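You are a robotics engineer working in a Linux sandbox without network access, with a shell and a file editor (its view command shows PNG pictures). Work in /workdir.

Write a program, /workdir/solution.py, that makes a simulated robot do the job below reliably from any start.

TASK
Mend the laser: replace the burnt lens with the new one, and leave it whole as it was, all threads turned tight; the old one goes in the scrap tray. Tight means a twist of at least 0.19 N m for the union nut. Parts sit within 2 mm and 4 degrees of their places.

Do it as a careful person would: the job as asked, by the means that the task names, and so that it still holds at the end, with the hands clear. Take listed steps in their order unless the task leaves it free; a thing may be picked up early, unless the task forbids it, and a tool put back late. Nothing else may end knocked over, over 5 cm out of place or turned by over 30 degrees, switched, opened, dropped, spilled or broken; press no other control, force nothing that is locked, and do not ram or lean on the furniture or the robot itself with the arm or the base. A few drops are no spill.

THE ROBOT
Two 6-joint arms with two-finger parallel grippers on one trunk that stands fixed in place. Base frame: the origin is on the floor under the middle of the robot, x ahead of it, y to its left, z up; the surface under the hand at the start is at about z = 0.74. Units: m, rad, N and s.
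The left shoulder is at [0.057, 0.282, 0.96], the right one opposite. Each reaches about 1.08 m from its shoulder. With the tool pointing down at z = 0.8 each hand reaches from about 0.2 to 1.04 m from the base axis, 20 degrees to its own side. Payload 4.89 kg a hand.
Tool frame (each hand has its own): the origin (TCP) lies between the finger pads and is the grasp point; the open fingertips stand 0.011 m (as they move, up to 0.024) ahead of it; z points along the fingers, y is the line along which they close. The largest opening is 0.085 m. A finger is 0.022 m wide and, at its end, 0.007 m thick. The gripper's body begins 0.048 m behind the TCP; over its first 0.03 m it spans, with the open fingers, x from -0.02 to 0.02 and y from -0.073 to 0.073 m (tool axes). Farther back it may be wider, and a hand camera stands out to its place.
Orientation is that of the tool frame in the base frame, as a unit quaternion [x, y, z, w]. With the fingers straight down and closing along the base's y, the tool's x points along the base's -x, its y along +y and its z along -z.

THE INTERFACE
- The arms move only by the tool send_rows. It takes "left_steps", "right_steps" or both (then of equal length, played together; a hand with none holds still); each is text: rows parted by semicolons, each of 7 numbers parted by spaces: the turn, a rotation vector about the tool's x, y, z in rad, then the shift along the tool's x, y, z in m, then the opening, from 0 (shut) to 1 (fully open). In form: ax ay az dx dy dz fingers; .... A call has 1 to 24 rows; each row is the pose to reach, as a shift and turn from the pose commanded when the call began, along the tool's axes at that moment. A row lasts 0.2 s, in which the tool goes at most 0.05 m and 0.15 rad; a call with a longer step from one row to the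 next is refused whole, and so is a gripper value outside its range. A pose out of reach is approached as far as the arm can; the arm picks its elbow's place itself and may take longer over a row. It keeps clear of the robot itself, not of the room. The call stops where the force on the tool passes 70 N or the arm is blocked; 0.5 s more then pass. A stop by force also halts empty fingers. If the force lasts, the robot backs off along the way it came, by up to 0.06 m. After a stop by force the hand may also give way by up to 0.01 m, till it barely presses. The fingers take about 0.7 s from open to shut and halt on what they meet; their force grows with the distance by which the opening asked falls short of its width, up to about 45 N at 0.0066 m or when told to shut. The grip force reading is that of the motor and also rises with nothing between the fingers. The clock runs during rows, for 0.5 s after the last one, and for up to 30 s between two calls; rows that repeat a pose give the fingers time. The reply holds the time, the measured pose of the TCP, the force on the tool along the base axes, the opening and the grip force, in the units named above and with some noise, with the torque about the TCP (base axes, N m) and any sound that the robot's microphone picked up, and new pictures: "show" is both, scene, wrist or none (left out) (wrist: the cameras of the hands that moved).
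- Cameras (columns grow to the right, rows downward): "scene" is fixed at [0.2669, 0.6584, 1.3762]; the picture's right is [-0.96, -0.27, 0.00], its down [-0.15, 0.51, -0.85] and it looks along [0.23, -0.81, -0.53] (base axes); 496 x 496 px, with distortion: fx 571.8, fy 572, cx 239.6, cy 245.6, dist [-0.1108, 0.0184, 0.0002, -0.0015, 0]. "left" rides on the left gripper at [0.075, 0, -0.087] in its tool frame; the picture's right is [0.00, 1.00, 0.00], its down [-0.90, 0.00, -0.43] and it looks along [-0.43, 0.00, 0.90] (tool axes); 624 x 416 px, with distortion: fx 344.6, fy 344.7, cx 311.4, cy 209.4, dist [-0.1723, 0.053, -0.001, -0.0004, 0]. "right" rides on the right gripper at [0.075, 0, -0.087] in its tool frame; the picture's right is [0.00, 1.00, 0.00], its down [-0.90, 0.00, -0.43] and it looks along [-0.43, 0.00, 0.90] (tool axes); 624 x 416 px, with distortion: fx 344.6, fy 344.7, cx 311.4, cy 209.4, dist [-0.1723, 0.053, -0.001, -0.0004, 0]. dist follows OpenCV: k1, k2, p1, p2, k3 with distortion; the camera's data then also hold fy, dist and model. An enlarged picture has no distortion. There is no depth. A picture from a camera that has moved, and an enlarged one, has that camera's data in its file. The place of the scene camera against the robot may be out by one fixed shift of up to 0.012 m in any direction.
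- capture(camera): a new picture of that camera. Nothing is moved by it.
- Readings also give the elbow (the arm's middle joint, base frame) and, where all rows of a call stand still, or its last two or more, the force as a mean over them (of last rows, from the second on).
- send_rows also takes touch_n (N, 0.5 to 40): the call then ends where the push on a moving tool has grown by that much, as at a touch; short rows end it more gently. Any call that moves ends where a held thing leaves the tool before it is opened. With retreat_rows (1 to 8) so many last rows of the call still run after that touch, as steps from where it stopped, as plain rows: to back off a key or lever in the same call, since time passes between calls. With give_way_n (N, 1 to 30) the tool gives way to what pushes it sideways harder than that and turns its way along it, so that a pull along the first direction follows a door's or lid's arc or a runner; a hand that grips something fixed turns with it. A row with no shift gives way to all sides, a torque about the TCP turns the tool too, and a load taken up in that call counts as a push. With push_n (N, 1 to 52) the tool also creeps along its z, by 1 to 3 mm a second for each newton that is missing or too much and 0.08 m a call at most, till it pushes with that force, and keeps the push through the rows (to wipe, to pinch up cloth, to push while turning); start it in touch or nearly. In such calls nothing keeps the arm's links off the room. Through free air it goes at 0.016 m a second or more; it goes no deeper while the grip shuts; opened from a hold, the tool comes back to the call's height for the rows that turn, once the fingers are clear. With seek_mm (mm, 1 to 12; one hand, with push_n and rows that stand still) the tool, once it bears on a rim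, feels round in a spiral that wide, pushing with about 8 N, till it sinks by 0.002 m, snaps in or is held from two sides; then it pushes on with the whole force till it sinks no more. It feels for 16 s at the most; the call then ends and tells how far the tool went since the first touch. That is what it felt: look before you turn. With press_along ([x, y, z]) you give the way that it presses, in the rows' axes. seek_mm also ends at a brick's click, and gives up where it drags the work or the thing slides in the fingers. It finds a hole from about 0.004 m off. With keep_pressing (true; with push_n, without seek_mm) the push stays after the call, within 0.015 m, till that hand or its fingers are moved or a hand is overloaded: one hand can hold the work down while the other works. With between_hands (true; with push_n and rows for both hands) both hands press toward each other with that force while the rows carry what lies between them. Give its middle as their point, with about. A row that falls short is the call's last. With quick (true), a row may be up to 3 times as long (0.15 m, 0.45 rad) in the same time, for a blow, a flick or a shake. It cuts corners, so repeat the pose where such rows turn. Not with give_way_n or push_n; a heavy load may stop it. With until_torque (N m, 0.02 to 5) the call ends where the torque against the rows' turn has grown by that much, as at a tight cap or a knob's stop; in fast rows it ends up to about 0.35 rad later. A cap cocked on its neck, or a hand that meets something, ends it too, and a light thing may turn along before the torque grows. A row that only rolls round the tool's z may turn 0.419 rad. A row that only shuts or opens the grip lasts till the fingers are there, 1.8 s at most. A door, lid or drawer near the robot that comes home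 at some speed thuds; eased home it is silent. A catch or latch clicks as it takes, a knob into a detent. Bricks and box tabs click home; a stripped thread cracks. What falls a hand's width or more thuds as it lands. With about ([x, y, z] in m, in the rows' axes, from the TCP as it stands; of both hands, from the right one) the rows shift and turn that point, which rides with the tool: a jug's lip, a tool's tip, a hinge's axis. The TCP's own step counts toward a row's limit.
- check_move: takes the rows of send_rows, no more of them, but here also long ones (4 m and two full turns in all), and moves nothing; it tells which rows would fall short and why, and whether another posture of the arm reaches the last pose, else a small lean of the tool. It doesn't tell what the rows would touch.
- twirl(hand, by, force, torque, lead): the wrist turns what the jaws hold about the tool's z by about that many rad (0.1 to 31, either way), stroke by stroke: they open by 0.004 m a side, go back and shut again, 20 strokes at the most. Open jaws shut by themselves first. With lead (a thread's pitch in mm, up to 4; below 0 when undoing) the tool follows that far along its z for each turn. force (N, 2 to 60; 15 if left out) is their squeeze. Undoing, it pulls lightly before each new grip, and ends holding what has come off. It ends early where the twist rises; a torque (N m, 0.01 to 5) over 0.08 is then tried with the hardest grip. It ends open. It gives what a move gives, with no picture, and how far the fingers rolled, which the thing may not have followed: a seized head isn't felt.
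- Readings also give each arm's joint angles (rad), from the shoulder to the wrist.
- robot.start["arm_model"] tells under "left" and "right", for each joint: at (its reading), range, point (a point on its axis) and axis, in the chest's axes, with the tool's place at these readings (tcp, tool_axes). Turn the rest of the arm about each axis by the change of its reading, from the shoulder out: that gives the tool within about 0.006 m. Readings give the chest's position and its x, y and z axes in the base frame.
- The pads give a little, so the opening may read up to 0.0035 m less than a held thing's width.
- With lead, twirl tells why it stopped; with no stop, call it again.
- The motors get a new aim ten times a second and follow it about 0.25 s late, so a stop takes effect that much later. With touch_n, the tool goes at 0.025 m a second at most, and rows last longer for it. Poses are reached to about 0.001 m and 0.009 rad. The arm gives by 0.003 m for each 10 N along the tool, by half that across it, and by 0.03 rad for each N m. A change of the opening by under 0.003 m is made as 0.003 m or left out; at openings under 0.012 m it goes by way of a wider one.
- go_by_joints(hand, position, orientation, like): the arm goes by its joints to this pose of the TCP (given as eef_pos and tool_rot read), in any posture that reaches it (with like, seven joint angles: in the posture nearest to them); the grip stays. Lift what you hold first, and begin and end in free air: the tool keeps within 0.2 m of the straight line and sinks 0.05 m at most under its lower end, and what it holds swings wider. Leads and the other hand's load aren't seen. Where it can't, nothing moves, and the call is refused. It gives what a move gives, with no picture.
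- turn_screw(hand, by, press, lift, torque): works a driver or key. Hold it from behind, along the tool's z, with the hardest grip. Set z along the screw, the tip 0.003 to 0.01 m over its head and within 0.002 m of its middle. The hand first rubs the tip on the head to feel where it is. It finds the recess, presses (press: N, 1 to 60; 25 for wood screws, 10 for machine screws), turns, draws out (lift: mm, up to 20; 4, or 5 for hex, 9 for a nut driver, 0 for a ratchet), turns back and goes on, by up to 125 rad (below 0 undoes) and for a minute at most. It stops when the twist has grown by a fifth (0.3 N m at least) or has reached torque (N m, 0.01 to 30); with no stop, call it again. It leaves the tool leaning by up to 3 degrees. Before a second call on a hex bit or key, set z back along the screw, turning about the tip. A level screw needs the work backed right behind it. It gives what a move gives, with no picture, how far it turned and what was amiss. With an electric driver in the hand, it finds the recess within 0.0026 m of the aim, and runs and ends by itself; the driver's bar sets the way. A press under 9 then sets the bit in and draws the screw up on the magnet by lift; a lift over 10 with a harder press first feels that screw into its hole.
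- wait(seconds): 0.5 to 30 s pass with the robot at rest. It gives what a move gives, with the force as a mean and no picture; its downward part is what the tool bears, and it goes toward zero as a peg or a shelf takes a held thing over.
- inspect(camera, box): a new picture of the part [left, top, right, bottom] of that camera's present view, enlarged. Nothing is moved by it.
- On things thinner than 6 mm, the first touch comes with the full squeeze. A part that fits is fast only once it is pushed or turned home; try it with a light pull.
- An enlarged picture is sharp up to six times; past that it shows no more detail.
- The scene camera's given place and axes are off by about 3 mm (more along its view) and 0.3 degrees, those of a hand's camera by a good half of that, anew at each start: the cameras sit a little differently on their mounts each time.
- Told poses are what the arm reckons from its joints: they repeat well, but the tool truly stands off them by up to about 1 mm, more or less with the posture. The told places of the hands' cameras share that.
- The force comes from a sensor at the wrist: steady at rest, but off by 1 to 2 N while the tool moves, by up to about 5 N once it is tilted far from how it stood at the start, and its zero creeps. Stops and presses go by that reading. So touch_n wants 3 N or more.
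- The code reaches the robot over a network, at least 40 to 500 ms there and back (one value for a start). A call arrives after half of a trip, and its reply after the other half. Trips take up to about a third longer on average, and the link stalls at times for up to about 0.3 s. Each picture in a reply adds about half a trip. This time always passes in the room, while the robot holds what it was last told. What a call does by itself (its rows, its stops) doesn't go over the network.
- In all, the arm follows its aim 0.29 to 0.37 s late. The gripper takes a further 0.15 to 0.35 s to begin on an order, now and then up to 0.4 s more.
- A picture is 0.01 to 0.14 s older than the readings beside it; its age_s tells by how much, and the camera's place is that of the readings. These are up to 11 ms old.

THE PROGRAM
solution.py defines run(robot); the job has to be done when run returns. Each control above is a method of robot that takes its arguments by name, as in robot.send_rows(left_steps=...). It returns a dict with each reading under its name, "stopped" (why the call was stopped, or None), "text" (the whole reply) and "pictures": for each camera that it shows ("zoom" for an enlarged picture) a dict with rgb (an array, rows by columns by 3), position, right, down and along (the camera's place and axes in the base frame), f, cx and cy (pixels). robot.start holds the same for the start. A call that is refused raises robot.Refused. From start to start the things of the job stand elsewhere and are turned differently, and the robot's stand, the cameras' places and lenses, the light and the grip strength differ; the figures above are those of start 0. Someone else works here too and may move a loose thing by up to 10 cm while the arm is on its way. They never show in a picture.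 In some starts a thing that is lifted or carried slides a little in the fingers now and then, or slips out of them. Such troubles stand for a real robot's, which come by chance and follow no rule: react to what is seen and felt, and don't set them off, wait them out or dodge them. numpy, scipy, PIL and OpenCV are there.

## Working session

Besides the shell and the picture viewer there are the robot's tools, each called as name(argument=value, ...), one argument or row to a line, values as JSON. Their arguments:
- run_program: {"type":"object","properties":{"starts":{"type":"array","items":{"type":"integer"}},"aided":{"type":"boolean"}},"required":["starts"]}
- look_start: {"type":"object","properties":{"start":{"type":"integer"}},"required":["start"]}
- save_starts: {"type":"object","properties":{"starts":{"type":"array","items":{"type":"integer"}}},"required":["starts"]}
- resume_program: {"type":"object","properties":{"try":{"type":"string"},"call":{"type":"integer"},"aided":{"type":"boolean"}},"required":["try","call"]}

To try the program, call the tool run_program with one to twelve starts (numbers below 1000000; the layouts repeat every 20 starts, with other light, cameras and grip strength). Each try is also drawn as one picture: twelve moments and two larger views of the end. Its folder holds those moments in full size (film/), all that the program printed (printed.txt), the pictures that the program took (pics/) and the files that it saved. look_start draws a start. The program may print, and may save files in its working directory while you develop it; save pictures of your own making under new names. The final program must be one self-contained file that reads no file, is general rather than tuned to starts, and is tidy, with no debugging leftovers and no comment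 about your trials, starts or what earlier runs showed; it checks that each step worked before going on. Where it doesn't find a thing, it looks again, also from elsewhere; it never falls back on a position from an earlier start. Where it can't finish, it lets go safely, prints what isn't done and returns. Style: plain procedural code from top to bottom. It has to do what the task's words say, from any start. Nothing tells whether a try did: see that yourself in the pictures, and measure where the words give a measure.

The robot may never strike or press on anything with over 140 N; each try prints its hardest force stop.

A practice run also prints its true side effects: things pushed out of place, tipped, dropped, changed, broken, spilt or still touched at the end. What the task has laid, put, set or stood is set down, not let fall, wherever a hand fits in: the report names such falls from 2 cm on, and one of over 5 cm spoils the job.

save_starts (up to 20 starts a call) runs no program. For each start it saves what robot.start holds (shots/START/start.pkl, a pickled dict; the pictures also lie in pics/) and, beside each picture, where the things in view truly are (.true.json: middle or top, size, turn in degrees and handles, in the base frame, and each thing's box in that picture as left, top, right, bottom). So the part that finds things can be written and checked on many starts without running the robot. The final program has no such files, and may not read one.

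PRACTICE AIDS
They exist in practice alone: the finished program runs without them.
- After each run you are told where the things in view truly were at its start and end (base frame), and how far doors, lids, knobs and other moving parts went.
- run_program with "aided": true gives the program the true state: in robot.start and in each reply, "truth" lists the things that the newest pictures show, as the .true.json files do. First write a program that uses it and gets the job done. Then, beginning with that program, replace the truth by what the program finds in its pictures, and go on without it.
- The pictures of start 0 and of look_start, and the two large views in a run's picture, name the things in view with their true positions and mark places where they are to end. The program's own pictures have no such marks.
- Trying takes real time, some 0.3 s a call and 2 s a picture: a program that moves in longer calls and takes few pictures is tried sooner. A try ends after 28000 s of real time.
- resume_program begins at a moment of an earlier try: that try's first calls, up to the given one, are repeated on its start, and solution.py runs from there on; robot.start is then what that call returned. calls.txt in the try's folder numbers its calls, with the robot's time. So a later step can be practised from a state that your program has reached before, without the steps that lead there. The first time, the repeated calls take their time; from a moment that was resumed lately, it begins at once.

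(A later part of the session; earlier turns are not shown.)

View /workdir/v/m_scene0.png

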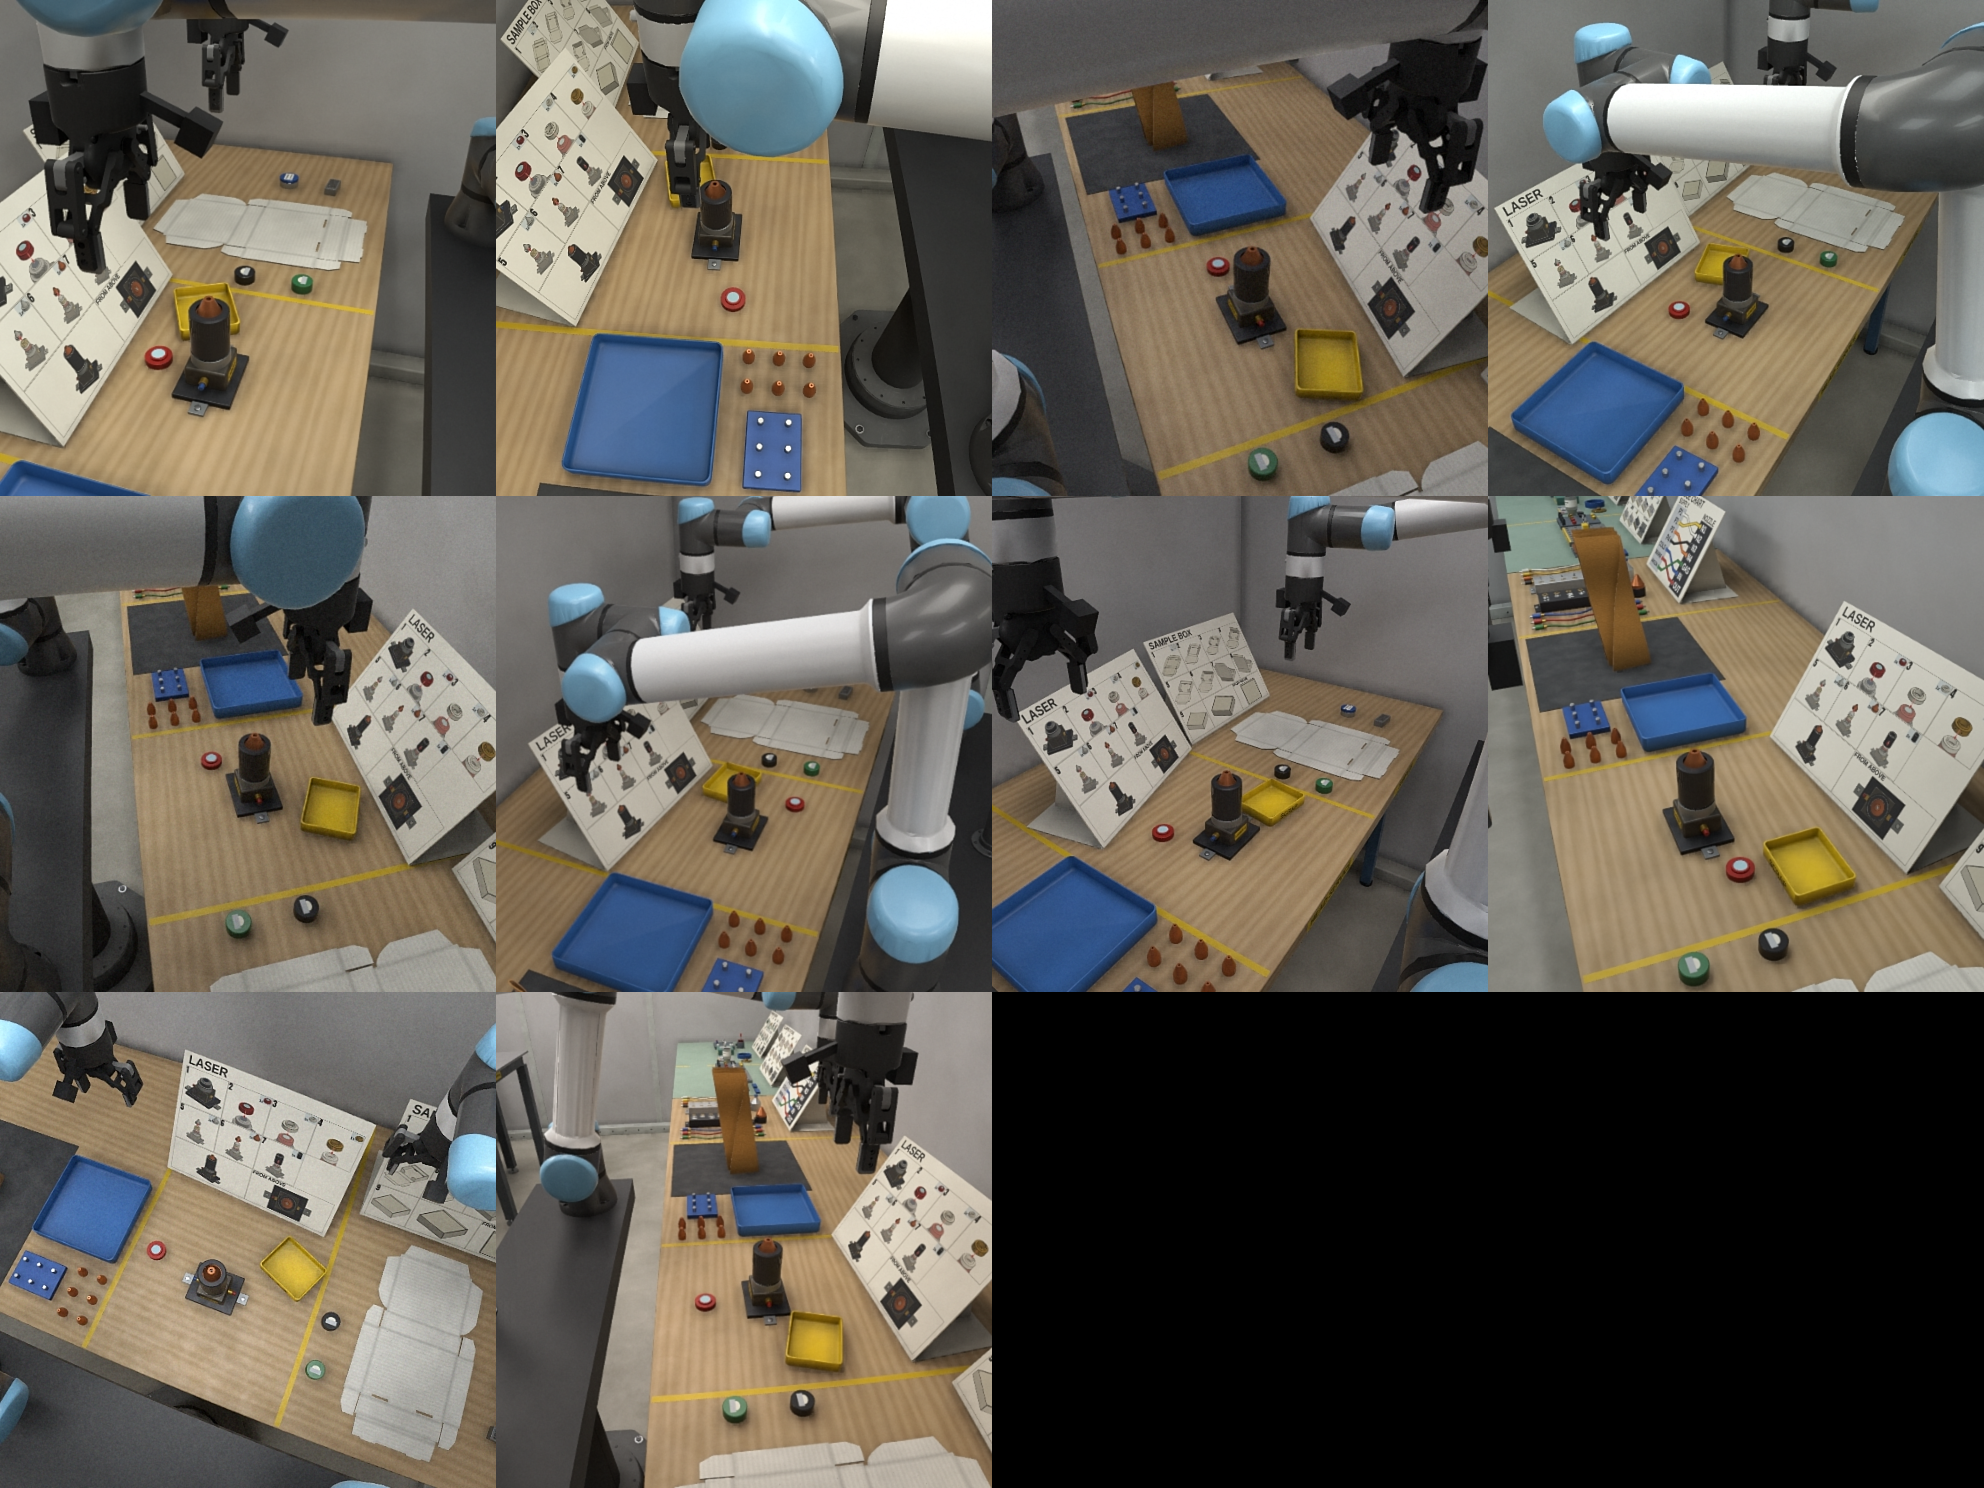

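View /workdir/v/m_right0.png

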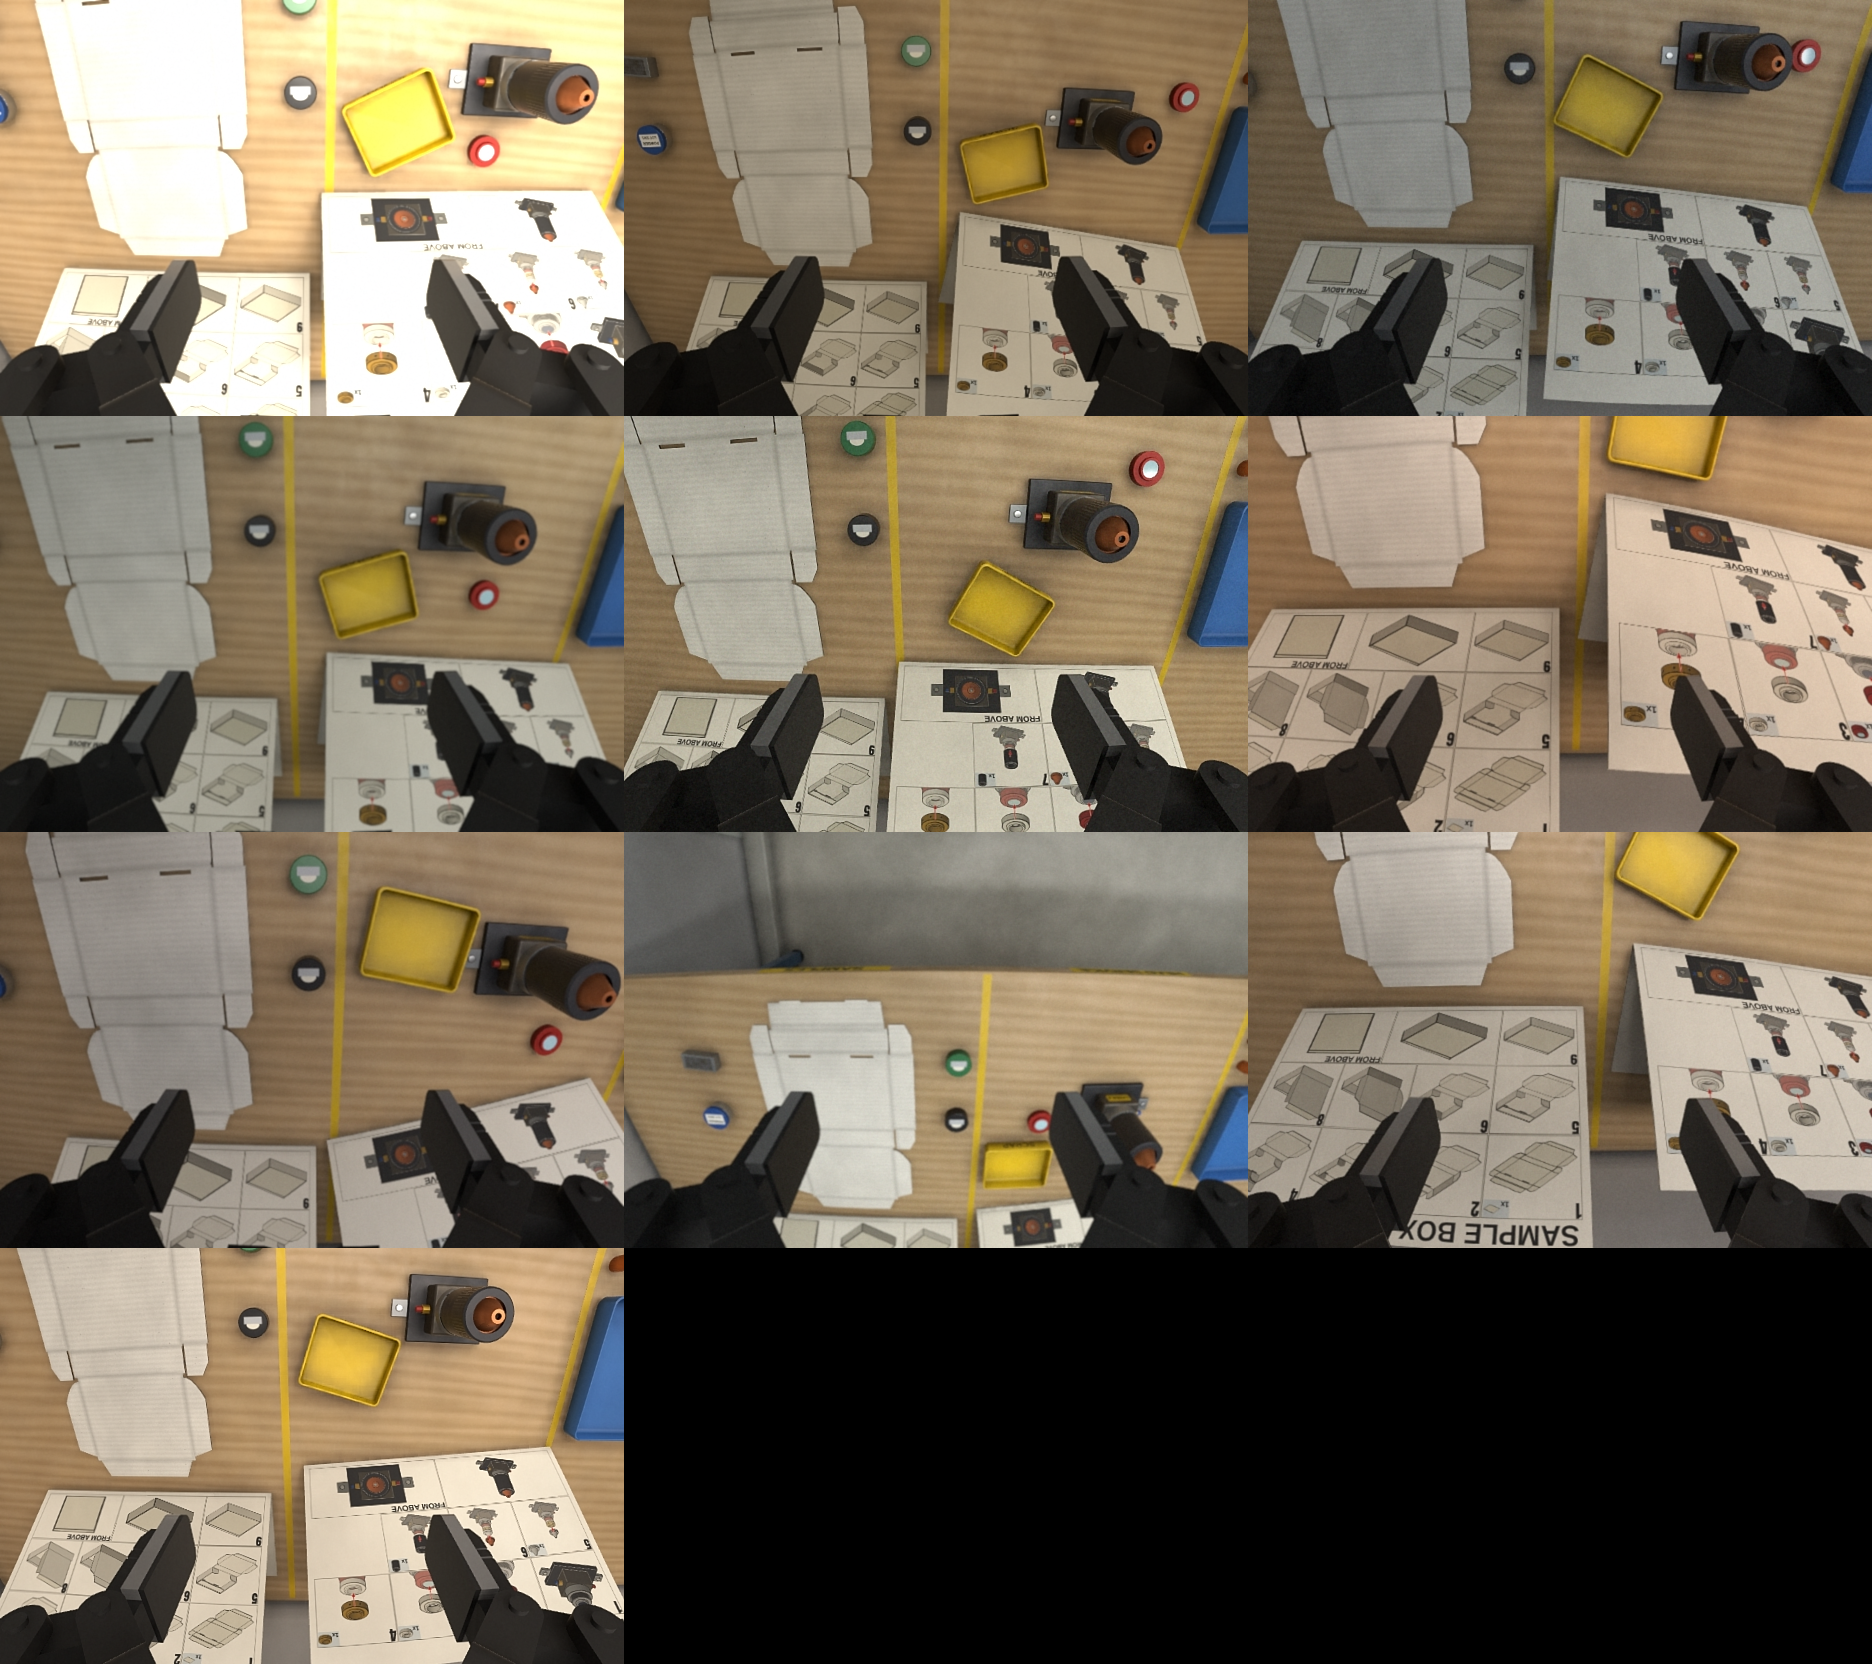

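```bash
cd /workdir; cat > lib.py <<'EOF'
import numpy as np, cv2
from scipy.spatial.transform import Rotation as Rot
from PIL import Image
DOWN = Rot.from_quat([0,1,0,0])
def down(yaw, pitch=0.0):
    return Rot.from_euler('z', yaw)*Rot.from_euler('y', -pitch)*DOWN
class Arm:
    def __init__(s, robot, hand):
        s.robot=robot; s.hand=hand
        s.p=np.array(robot.start[hand+'_eef_pos'],float); s.R=Rot.from_quat(robot.start[hand+'_tool_rot']); s.g=min(1,robot.start[hand+'_width']/0.085)
        s.last=robot.start
    def sync(s,r):
        s.p=np.array(r[s.hand+'_eef_pos'],float); s.R=Rot.from_quat(r[s.hand+'_tool_rot']); s.last=r
    def move(s,p=None,R=None,g=None,step=0.04,astep=0.14,hold=0,nmin=1,**kw):
        p=s.p if p is None else np.array(p,float); R=s.R if R is None else R; g=s.g if g is None else g
        d=p-s.p; rv=(s.R.inv()*R).as_rotvec()
        n=max(nmin,int(np.ceil(np.linalg.norm(d)/step)),int(np.ceil(np.linalg.norm(rv)/astep)))
        poses=[(s.p+d*k/n, s.R*Rot.from_rotvec(rv*k/n)) for k in range(1,n+1)]+[(p,R)]*hold
        while poses:
            ch,poses=poses[:24],poses[24:]
            rows=[]
            for q,Q in ch:
                a=(s.R.inv()*Q).as_rotvec(); t=s.R.inv().apply(q-s.p)
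                rows.append(' '.join('%.5f'%v for v in [*a,*t,g]))
            r=s.robot.send_rows(**{s.hand+'_steps':';'.join(rows)},**kw)
            s.g=g; s.last=r
            if r['stopped']:
                s.sync(r); return r
            s.p,s.R=ch[-1]
        return r
    def rep(s,tag=''):
        r=s.last;h=s.hand
        print(tag,'t',r['clock'],'pos',r[h+'_eef_pos'],'cmd',np.round(s.p,4),'F',r[h+'_ft_force'],'T',r[h+'_wrist_torque'],'w',r[h+'_width'],'gf',r[h+'_grasp_force'],'stop',r['stopped'])
def save(pic,name):
    import pickle
    Image.fromarray(pic['rgb']).save(name+'.png'); pickle.dump(pic,open(name+'.pkl','wb'))
def proj(pic,P):
    P=np.atleast_2d(P)-pic['position']
    x=P@pic['right']/(P@pic['along']); y=P@pic['down']/(P@pic['along'])
    if 'dist' in pic:
        k1,k2,p1,p2,k3=pic['dist']; r2=x*x+y*y; k=1+k1*r2+k2*r2**2+k3*r2**3
        x,y=x*k+2*p1*x*y+p2*(r2+2*x*x), y*k+p1*(r2+2*y*y)+2*p2*x*y
    return np.stack([pic['f']*x+pic['cx'],pic.get('fy',pic['f'])*y+pic['cy']],1)
EOF
cat > solution.py <<'EOF'
import sys; sys.path.insert(0,'/workdir')
from lib import *
def run(robot):
    A=Arm(robot,'right')
    r=A.move([0.55,0.0,1.12],down(0,0.2),show='wrist'); print(r['text'])
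    r=A.move([0.55,0.038,1.08],down(0,0.65),show='wrist'); print(r['text'])
    pic=r['pictures']['right']; save(pic,'leaf')
    for i,b in enumerate([[100,0,312,140],[312,0,524,140],[100,110,312,250],[312,110,524,250],[200,200,420,350]]):
        r=robot.inspect(camera='right',box=b); save(r['pictures']['zoom'],'leaf%d'%i)
    print(r['text'], {k:v for k,v in r['pictures']['zoom'].items() if k!='rgb'})
    r=A.move([0.53,0.038,1.13],down(0,0.9),show='wrist'); print(r['text'])
    pic=r['pictures']['right']; save(pic,'leafb')
    for i,b in enumerate([[100,0,312,140],[312,0,524,140],[100,110,312,250],[312,110,524,250]]):
        r=robot.inspect(camera='right',box=b); save(r['pictures']['zoom'],'leafb%d'%i)
    r=robot.inspect(camera='scene',box=[150,280,270,420]); save(r['pictures']['zoom'],'head')
EOF
```

```text
(no output)
```

run_program(
  starts=[0],
  aided=true,
)

```text
start 0: the program ran to its end; ended at 12 s after 13 calls; force stops 0; side effects: none; picture: runs/002_start0/film.png
truly, at the start (base frame, m): new lens middle [0.573, 0.05, 0.748], turned 166.0 degrees; outer cone middle [0.48, 0.065, 0.876], turned -90.0 degrees; union nut middle [0.48, 0.065, 0.839], turned -90.0 degrees; scrap tray top [0.536, -0.076, 0.744], turned 117.0 degrees; black sample mount middle [0.5, -0.2, 0.75], turned -90.0 degrees; scrap tray middle [0.536, -0.076, 0.752], turned -63.0 degrees; sample box left back ear middle [0.549, -0.289, 0.741], turned to 0.0 degrees (shut 90.0, open 0.0); green sample mount middle [0.39, -0.2, 0.75], turned -90.0 degrees; nozzle tip middle [0.405, 0.312, 0.756], turned 90.0 degrees; sample box left side middle [0.453, -0.289, 0.741], turned to 0.0 degrees (shut 90.0, open 0.0); nozzle tip middle [0.405, 0.362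, 0.756], turned 90.0 degrees; nozzle tip middle [0.355, 0.312, 0.756], turned 90.0 degrees; sample box left lid wing middle [0.643, -0.298, 0.741], turned to 0.0 degrees (shut 90.0, open 0.0); nozzle tip middle [0.355, 0.362, 0.756], turned 90.0 degrees; blue tray middle [0.555, 0.408, 0.757], turned -90.0 degrees; head leaflet middle [0.73, 0.038, 0.873], turned -89.0 degrees
truly, at the end (base frame, m): new lens middle [0.573, 0.05, 0.748], turned 166.0 degrees; outer cone middle [0.48, 0.065, 0.876], turned -90.0 degrees; union nut middle [0.48, 0.065, 0.839], turned -90.0 degrees; scrap tray top [0.536, -0.076, 0.744], turned 117.0 degrees; head leaflet middle [0.73, 0.038, 0.873], turned -89.0 degrees; nozzle tip middle [0.405, 0.312, 0.756], turned 90.0 degrees; nozzle tip middle [0.405, 0.362, 0.756], turned 90.0 degrees; nozzle tip middle [0.355, 0.312, 0.756], turned 90.0 degrees; nozzle tip middle [0.355, 0.362, 0.756], turned 90.0 degrees; scrap tray middle [0.536, -0.076, 0.752], turned -63.0 degrees; blue tray middle [0.555, 0.408, 0.757], turned -90.0 degrees; black sample mount middle [0.5, -0.2, 0.75], turned -90.0 degrees
truly, parts that move: sample box left back ear turns from 90 (shut) to 0 (open) degrees: 0 at the start, 0 to 0 on the way, 0 at the end; sample box left side turns from 90 (shut) to 0 (open) degrees: 0 at the start, 0 to 0 on the way, 0 at the end; sample box left lid wing turns from 90 (shut) to 0 (open) degrees: 0 at the start, 0 to 0 on the way, 0 at the end
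st_torque: [0.03, 0.03, 0.0]
left_width: 0.0851
left_grasp_force: 0.0
left_joint angles: [0.023, -0.143, 0.0, 1.763, 1.62, 1.571, 0.023]
left_elbow: [0.0, 0.4139, 1.3811]
right_eef_pos: [0.5499, 0.0003, 1.1196]
right_tool_rot: [0.002, 0.995, -0.002, 0.098]
right_ft_force: [-0.4, 0.8, -0.3]
right_wrist_torque: [-0.13, -0.08, -0.02]
right_width: 0.0851
right_grasp_force: 0.2
right_joint angles: [0.539, 0.255, 0.0, 1.395, 1.815, 1.676, 0.534]
right_elbow: [0.148, -0.359, 1.3711]
right joints allow a turn about the tool's z of: [2.443, -3.491]
chest position: [0.0001, -0.0001, 0.96]
chest axes: [[1.0, 0.0001, 0.0], [-0.0001, 1.0, 0.0001], [0.0, -0.0001, 1.0]]
clock: 3.7
left_eef_pos: [0.4878, 0.2759, 1.1193]
left_tool_rot: [0.0, 1.0, 0.0, 0.0]
left_ft_force: [0.5, -0.2, -0.4]
left_wrist_torque: [0.02, 0.08, 0.01]
left_width: 0.0851
left_grasp_force: 0.1
left_joint angles: [0.023, -0.143, 0.0, 1.763, 1.62, 1.571, 0.023]
left_elbow: [0.0, 0.4139, 1.3811]
right_eef_pos: [0.55, 0.0381, 1.0805]
right_tool_rot: [0.002, 0.947, 0.002, 0.32]
right_ft_force: [-1.1, 2.3, 0.8]
right_wrist_torque: [-0.3, -0.12, -0.19]
right_width: 0.0851
right_grasp_force: 0.0
right_joint angles: [0.691, 0.255, 0.0, 1.705, 2.492, 1.967, 0.586]
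right_elbow: [0.1379, -0.346, 1.371]
right joints allow a turn about the tool's z of: [2.443, -3.491]
chest position: [0.0001, -0.0001, 0.96]
chest axes: [[1.0, 0.0, 0.0], [0.0, 1.0, 0.0], [0.0, 0.0, 1.0]]
2.63 times; it has an f, cx and cy of its own {'position': array([0.4375, 0.0381, 1.1037]), 'right': array([0.0022, 1.    , 0.0023]), 'down': array([ 0.4572, -0.003 ,  0.8894]), 'along': array([ 8.894e-01, -8.000e-04, -4.572e-01]), 'f': 907.3, 'cx': 315.7, 'cy': 25.0, 'age_s': 0.046}
clock: 8.4
left_eef_pos: [0.488, 0.276, 1.1192]
left_tool_rot: [0.0, 1.0, 0.0, 0.0]
left_ft_force: [0.3, 0.1, -0.4]
left_wrist_torque: [-0.03, 0.04, 0.0]
left_width: 0.0851
left_grasp_force: 0.0
left_joint angles: [0.023, -0.143, 0.0, 1.763, 1.62, 1.571, 0.023]
left_elbow: [0.0, 0.4139, 1.3811]
right_eef_pos: [0.5296, 0.037, 1.13]
right_tool_rot: [0.0, 0.902, 0.001, 0.432]
right_ft_force: [-2.1, 3.6, 0.4]
right_wrist_torque: [-0.34, -0.21, -0.41]
right_width: 0.0851
right_grasp_force: 0.0
right_joint angles: [0.766, 0.208, 0.0, 1.787, 2.726, 2.14, 0.543]
right_elbow: [0.1177, -0.354, 1.3761]
right joints allow a turn about the tool's z of: [2.443, -3.491]
chest position: [0.0002, -0.0, 0.96]
chest axes: [[1.0, 0.0, -0.0001], [0.0, 1.0, -0.0001], [0.0001, 0.0001, 1.0]]
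```

```bash
cd /workdir; ls -R runs/002_start0; cat runs/002_start0/calls.txt
```

```text
runs/002_start0:
calls.txt
film
film.png
head.pkl
head.png
leaf.pkl
leaf.png
leaf0.pkl
leaf0.png
leaf1.pkl
leaf1.png
leaf2.pkl
leaf2.png
leaf3.pkl
leaf3.png
leaf4.pkl
leaf4.png
leafb.pkl
leafb.png
leafb0.pkl
leafb0.png
leafb1.pkl
leafb1.png
leafb2.pkl
leafb2.png
leafb3.pkl
leafb3.png
pics
printed.txt
solution.py

runs/002_start0/film:
00_0s.png
01_0s.png
02_6s.png
03_6s.png
04_6s.png
05_6s.png
06_11s.png
07_11s.png
08_11s.png
09_11s.png
10_12s.png
11_12s.png

runs/002_start0/pics:
000_left.json
000_left.png
000_right.json
000_right.png
000_scene.json
000_scene.png
001_right.json
001_right.png
002_right.json
002_right.png
003_zoom.json
003_zoom.png
004_zoom.json
004_zoom.png
005_zoom.json
005_zoom.png
007_zoom.json
007_zoom.png
008_zoom.json
008_zoom.png
009_right.json
009_right.png
010_zoom.json
010_zoom.png
011_zoom.json
011_zoom.png
012_zoom.json
012_zoom.png
013_zoom.json
013_zoom.png
015_zoom.json
015_zoom.png
1 1.8 s send_rows
2 3.7 s send_rows
3 4.3 s inspect
4 4.9 s inspect
5 5.5 s inspect
6 6.2 s inspect
7 6.8 s inspect
8 8.4 s send_rows
9 9.0 s inspect
10 9.6 s inspect
11 10.2 s inspect
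12 10.8 s inspect
13 11.4 s inspect
```

View /workdir/runs/002_start0/leaf.png

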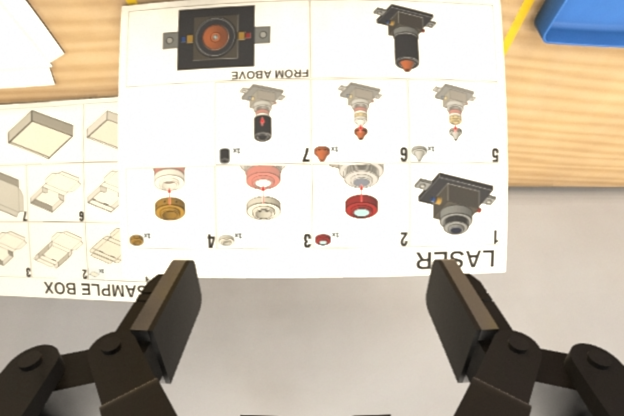

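```bash
cd /workdir; python3 -c "
from PIL import Image
ims=[Image.open(f'runs/002_start0/leaf{i}.png').rotate(180) for i in [3,2,1,0]]
print([i.size for i in ims])
w,h=ims[0].size
m=Image.new('RGB',(2*w,2*h))
for k,i in enumerate(ims): m.paste(i,((k%2)*w,(k//2)*h))
m=m.resize((m.width*3//2,m.height*3//2),Image.LANCZOS)
m.save('v/leaf.png')
"
```

```text
[(624, 414), (624, 414), (624, 414), (624, 414)]
```

View /workdir/v/leaf.png

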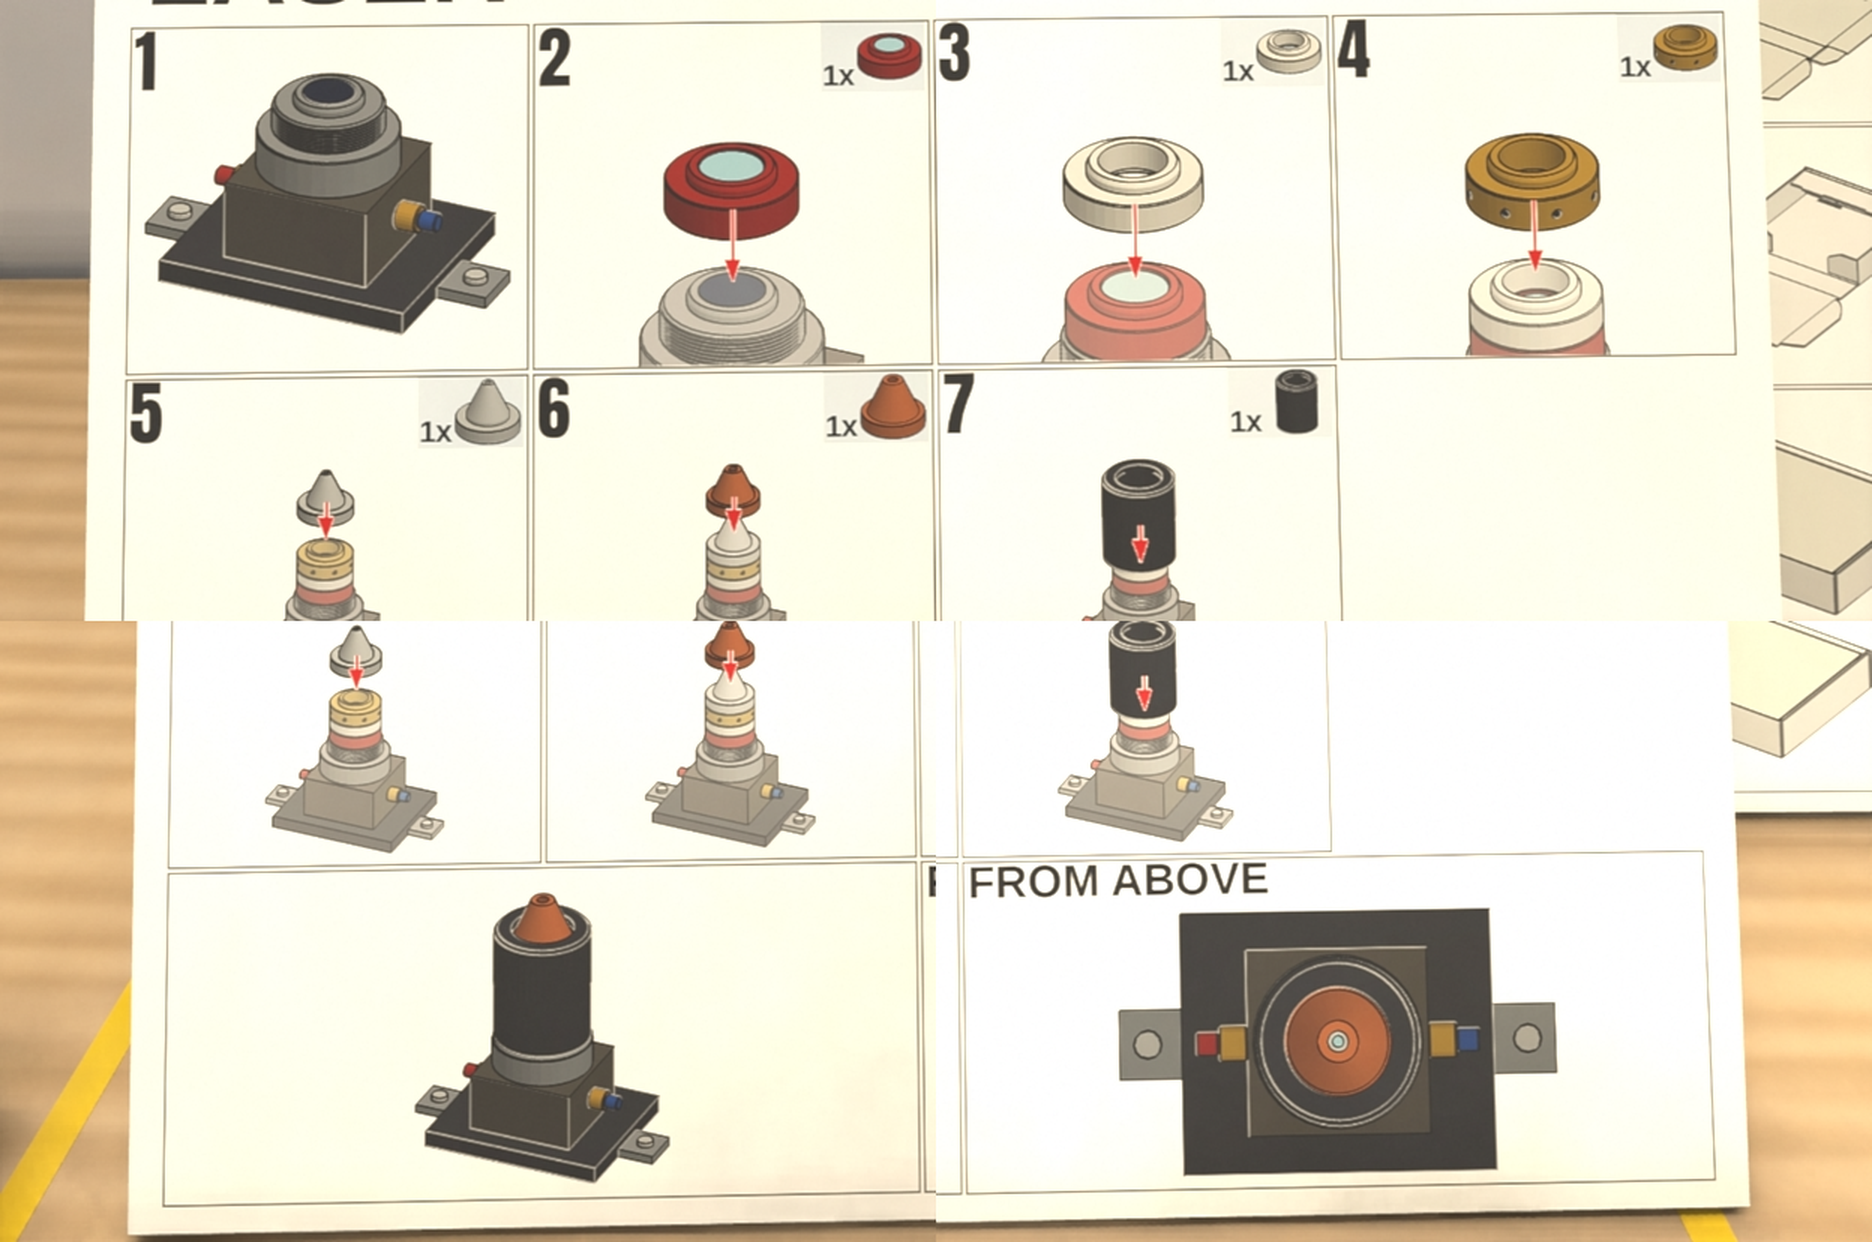

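View /workdir/runs/002_start0/head.png

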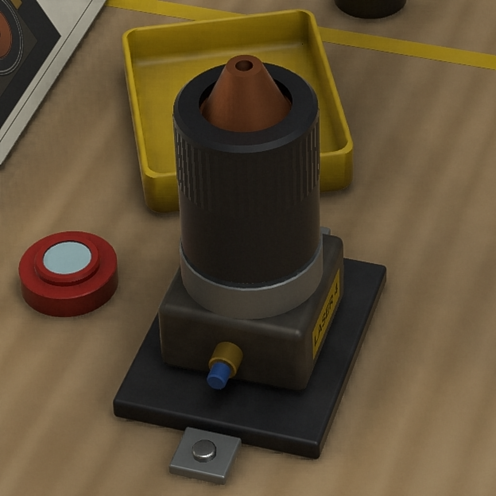

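```bash
cd /workdir; cat >> lib.py <<'EOF'
def tr(r, words=('lens','nut','cone','ring','insul','spacer')):
    t=r.get('truth') or []
    if isinstance(t,dict): t=t.get('things',[])
    return {o['name']:o for o in t if any(w in o['name'] for w in words) or words==()}
def ptr(r,tag=''):
    t=r.get('truth') or []
    if isinstance(t,dict): t=t.get('things',[])
    for o in t:
        if any(w in o['name'] for w in ('sample','nozzle tip','leaflet','blue')): continue
        print('   ',tag,o['name'],o.get('centre',o.get('top')),o.get('size'),o.get('yaw'),o.get('tilt'),o.get('foot_top_z'))
def extra(r):
    return [l for l in r['text'].split('\n') if not l.startswith(('left_','right_','chest','clock'))]
EOF
cat > solution.py <<'EOF'
import sys; sys.path.insert(0,'/workdir')
from lib import *
def run(robot):
    T=tr(robot.start); c=np.array(T['union nut']['centre'])
    L=Arm(robot,'left'); L.move(L.p+[0,0.1,0])
    A=Arm(robot,'right')
    r=A.move([c[0],c[1],0.95],down(0),show='wrist'); A.rep(); save(r['pictures']['right'],'a')
    r=A.move([c[0],c[1],0.865],show='wrist',step=0.02); A.rep(); save(r['pictures']['right'],'b')
    r=A.move(g=0,hold=2,show='wrist'); A.rep(); ptr(r)
    for k in range(6):
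        r=robot.twirl(hand='right',by=-4,force=30,lead=-1.5); A.sync(r); A.rep('twirl'); print(extra(r), r['right_joint angles'])
        r=robot.capture(camera='scene'); ptr(r)
        if A.last['right_width']<0.06: break
EOF
```

```text
(no output)
```

run_program(
  starts=[9],
  aided=true,
)

```text
start 9: the program ran to its end; ended at 169 s after 16 calls; force stops 0; side effects: none; picture: runs/003_start9/film.png
truly, at the start (base frame, m): new lens middle [0.354, 0.062, 0.748], turned -9.0 degrees; outer cone middle [0.48, 0.065, 0.876], turned -90.0 degrees; union nut middle [0.48, 0.065, 0.839], turned -90.0 degrees; scrap tray top [0.553, -0.07, 0.744], turned 73.0 degrees; blue tray middle [0.555, 0.408, 0.757], turned -90.0 degrees; head leaflet middle [0.8, 0.082, 0.873], turned -85.0 degrees; nozzle tip middle [0.405, 0.362, 0.756], turned 90.0 degrees; nozzle tip middle [0.405, 0.312, 0.756], turned 90.0 degrees; scrap tray middle [0.553, -0.07, 0.752], turned -107.0 degrees; black sample mount middle [0.5, -0.2, 0.75], turned -90.0 degrees; nozzle tip middle [0.355, 0.362, 0.756], turned 90.0 degrees; nozzle tip middle [0.355, 0.312, 0.756], turned 90.0 degrees; green sample mount middle [0.39, -0.2, 0.75], turned -90.0 degrees; sample box left back ear middle [0.549, -0.289, 0.741], turned to 0.0 degrees (shut 90.0, open 0.0)
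truly, at the end (base frame, m): new lens middle [0.354, 0.062, 0.748], turned -9.0 degrees; outer cone middle [0.48, 0.065, 0.876], turned -90.0 degrees; union nut middle [0.48, 0.065, 0.844], turned -150.0 degrees; scrap tray top [0.553, -0.07, 0.744], turned 73.0 degrees; scrap tray middle [0.553, -0.07, 0.752], turned -107.0 degrees; nozzle tip middle [0.405, 0.312, 0.756], turned 90.0 degrees; black sample mount middle [0.5, -0.2, 0.75], turned -90.0 degrees; nozzle tip middle [0.355, 0.312, 0.756], turned 90.0 degrees; green sample mount middle [0.39, -0.2, 0.75], turned -90.0 degrees; head leaflet middle [0.8, 0.082, 0.873], turned -85.0 degrees; nozzle tip middle [0.305, 0.312, 0.756], turned 90.0 degrees; nozzle tip middle [0.405, 0.362, 0.756], turned 90.0 degrees; blue tray middle [0.555, 0.408, 0.757], turned -90.0 degrees; nozzle tip middle [0.355, 0.362, 0.756], turned 90.0 degrees; nozzle tip middle [0.305, 0.362, 0.756], turned 90.0 degrees; sample box left side middle [0.453, -0.289, 0.741], turned to 0.0 degrees (shut 90.0, open 0.0)
truly, parts that move: sample box left back ear turns from 90 (shut) to 0 (open) degrees: 0 at the start, 0 to 0 on the way, 0 at the end; sample box left side turns from 90 (shut) to 0 (open) degrees: 0 at the start, 0 to 0 on the way, 0 at the end
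.025] -107.0 0 [0.74, 0.765]
twirl t 80.7 pos [0.4799, 0.065, 0.8683] cmd [0.4799 0.065  0.8683] F [-0.3, -0.3, -0.1] T [0.06, -0.04, -0.01] w 0.0724 gf 0.1 stop None
['fingers rolled: -3.997', 'strokes: 3'] [0.653, 0.501, 0.0, 1.677, 2.189, 1.585, -1.854]
     new lens [0.354, 0.062, 0.748] [0.044, 0.044, 0.016] -9.0 0 [0.74, 0.756]
     outer cone [0.48, 0.065, 0.876] [0.044, 0.044, 0.034] -90.0 0 [0.859, 0.893]
     union nut [0.48, 0.065, 0.842] [0.058, 0.058, 0.071] -122.0 0 [0.807, 0.878]
     scrap tray [0.553, -0.07, 0.744] [0.112, 0.092] 73.0 None None
     scrap tray [0.553, -0.07, 0.752] [0.12, 0.1, 0.025] -107.0 0 [0.74, 0.765]
twirl t 114.8 pos [0.4799, 0.0649, 0.8688] cmd [0.4799 0.0649 0.8688] F [-0.1, -0.5, 0.3] T [0.06, -0.03, -0.01] w 0.0721 gf 0.1 stop None
['fingers rolled: -3.997', 'strokes: 3'] [0.651, 0.497, 0.0, 1.684, 2.201, 1.583, 0.438]
     new lens [0.354, 0.062, 0.748] [0.044, 0.044, 0.016] -9.0 0 [0.74, 0.756]
     outer cone [0.48, 0.065, 0.876] [0.044, 0.044, 0.034] -90.0 0 [0.859, 0.893]
     union nut [0.48, 0.065, 0.843] [0.058, 0.058, 0.071] 110.0 0 [0.808, 0.879]
     scrap tray [0.553, -0.07, 0.744] [0.112, 0.092] 73.0 None None
     scrap tray [0.553, -0.07, 0.752] [0.12, 0.1, 0.025] -107.0 0 [0.74, 0.765]
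twirl t 141.9 pos [0.4802, 0.0649, 0.8701] cmd [0.4802 0.0649 0.8701] F [-0.4, -0.7, -0.1] T [0.1, -0.09, -0.01] w 0.0724 gf 0.1 stop None
['fingers rolled: -3.997', 'strokes: 3'] [0.651, 0.494, 0.0, 1.686, 2.203, 1.583, -0.4]
     new lens [0.354, 0.062, 0.748] [0.044, 0.044, 0.016] -9.0 0 [0.74, 0.756]
     outer cone [0.48, 0.065, 0.876] [0.044, 0.044, 0.034] -90.0 0 [0.859, 0.893]
     union nut [0.48, 0.065, 0.844] [0.058, 0.058, 0.071] -19.0 0 [0.808, 0.879]
     scrap tray [0.553, -0.07, 0.744] [0.112, 0.092] 73.0 None None
     scrap tray [0.553, -0.07, 0.752] [0.12, 0.1, 0.025] -107.0 0 [0.74, 0.765]
twirl t 168.3 pos [0.4807, 0.0651, 0.8721] cmd [0.4807 0.0651 0.8721] F [0.3, -1.0, 0.1] T [0.14, 0.05, 0.01] w 0.0717 gf 0.0 stop None
['fingers rolled: -3.997', 'strokes: 3'] [0.651, 0.492, 0.0, 1.681, 2.194, 1.583, -1.236]
     new lens [0.354, 0.062, 0.748] [0.044, 0.044, 0.016] -9.0 0 [0.74, 0.756]
     outer cone [0.48, 0.065, 0.876] [0.044, 0.044, 0.034] -90.0 0 [0.859, 0.893]
     union nut [0.48, 0.065, 0.844] [0.058, 0.058, 0.071] -150.0 0 [0.808, 0.879]
     scrap tray [0.553, -0.07, 0.744] [0.112, 0.092] 73.0 None None
     scrap tray [0.553, -0.07, 0.752] [0.12, 0.1, 0.025] -107.0 0 [0.74, 0.765]
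```

```bash
cd /workdir; grep -v -e scrap -e 'new lens' -e 'outer cone' runs/003_start9/printed.txt; cat runs/003_start9/calls.txt
```

```text
 t 3.9 pos [0.4798, 0.065, 0.9492] cmd [0.48  0.065 0.95 ] F [0.3, 0.1, -0.5] T [-0.01, 0.03, 0.0] w 0.0851 gf 0.0 stop None
 t 6.0 pos [0.4803, 0.0653, 0.8651] cmd [0.48  0.065 0.865] F [-0.5, -0.9, 0.4] T [0.13, -0.08, -0.01] w 0.0851 gf 0.1 stop None
 t 8.3 pos [0.4802, 0.065, 0.865] cmd [0.48  0.065 0.865] F [-1.2, -1.7, 0.4] T [0.54, -0.11, -0.01] w 0.0581 gf 26.9 stop None
     union nut [0.48, 0.065, 0.839] [0.058, 0.058, 0.071] -90.0 0 [0.804, 0.875]
twirl t 32.4 pos [0.4802, 0.0652, 0.8657] cmd [0.4802 0.0652 0.8657] F [0.2, -0.3, -0.2] T [0.05, 0.02, 0.0] w 0.0724 gf 0.0 stop None
['fingers rolled: -3.997', 'strokes: 3'] [0.651, 0.508, 0.0, 1.669, 2.173, 1.585, -0.178]
     union nut [0.48, 0.065, 0.84] [0.058, 0.058, 0.071] 138.0 0 [0.805, 0.876]
twirl t 58.2 pos [0.4801, 0.0653, 0.8671] cmd [0.4801 0.0653 0.8671] F [-0.2, 0.3, 0.0] T [-0.03, -0.04, 0.0] w 0.0724 gf 0.1 stop None
['fingers rolled: -3.997', 'strokes: 3'] [0.654, 0.508, 0.0, 1.665, 2.169, 1.588, -1.016]
     union nut [0.48, 0.065, 0.841] [0.058, 0.058, 0.071] 8.0 0 [0.806, 0.877]
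twirl t 80.7 pos [0.4799, 0.065, 0.8683] cmd [0.4799 0.065  0.8683] F [-0.3, -0.3, -0.1] T [0.06, -0.04, -0.01] w 0.0724 gf 0.1 stop None
['fingers rolled: -3.997', 'strokes: 3'] [0.653, 0.501, 0.0, 1.677, 2.189, 1.585, -1.854]
     union nut [0.48, 0.065, 0.842] [0.058, 0.058, 0.071] -122.0 0 [0.807, 0.878]
twirl t 114.8 pos [0.4799, 0.0649, 0.8688] cmd [0.4799 0.0649 0.8688] F [-0.1, -0.5, 0.3] T [0.06, -0.03, -0.01] w 0.0721 gf 0.1 stop None
['fingers rolled: -3.997', 'strokes: 3'] [0.651, 0.497, 0.0, 1.684, 2.201, 1.583, 0.438]
     union nut [0.48, 0.065, 0.843] [0.058, 0.058, 0.071] 110.0 0 [0.808, 0.879]
twirl t 141.9 pos [0.4802, 0.0649, 0.8701] cmd [0.4802 0.0649 0.8701] F [-0.4, -0.7, -0.1] T [0.1, -0.09, -0.01] w 0.0724 gf 0.1 stop None
['fingers rolled: -3.997', 'strokes: 3'] [0.651, 0.494, 0.0, 1.686, 2.203, 1.583, -0.4]
     union nut [0.48, 0.065, 0.844] [0.058, 0.058, 0.071] -19.0 0 [0.808, 0.879]
twirl t 168.3 pos [0.4807, 0.0651, 0.8721] cmd [0.4807 0.0651 0.8721] F [0.3, -1.0, 0.1] T [0.14, 0.05, 0.01] w 0.0717 gf 0.0 stop None
['fingers rolled: -3.997', 'strokes: 3'] [0.651, 0.492, 0.0, 1.681, 2.194, 1.583, -1.236]
     union nut [0.48, 0.065, 0.844] [0.058, 0.058, 0.071] -150.0 0 [0.808, 0.879]
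1 1.4 s send_rows
2 3.9 s send_rows
3 6.0 s send_rows
4 8.3 s send_rows
5 32.4 s twirl
6 32.6 s capture
7 58.2 s twirl
8 58.4 s capture
9 80.7 s twirl
10 80.9 s capture
11 114.8 s twirl
12 115.0 s capture
13 141.9 s twirl
14 142.1 s capture
15 168.3 s twirl
16 168.6 s capture
```

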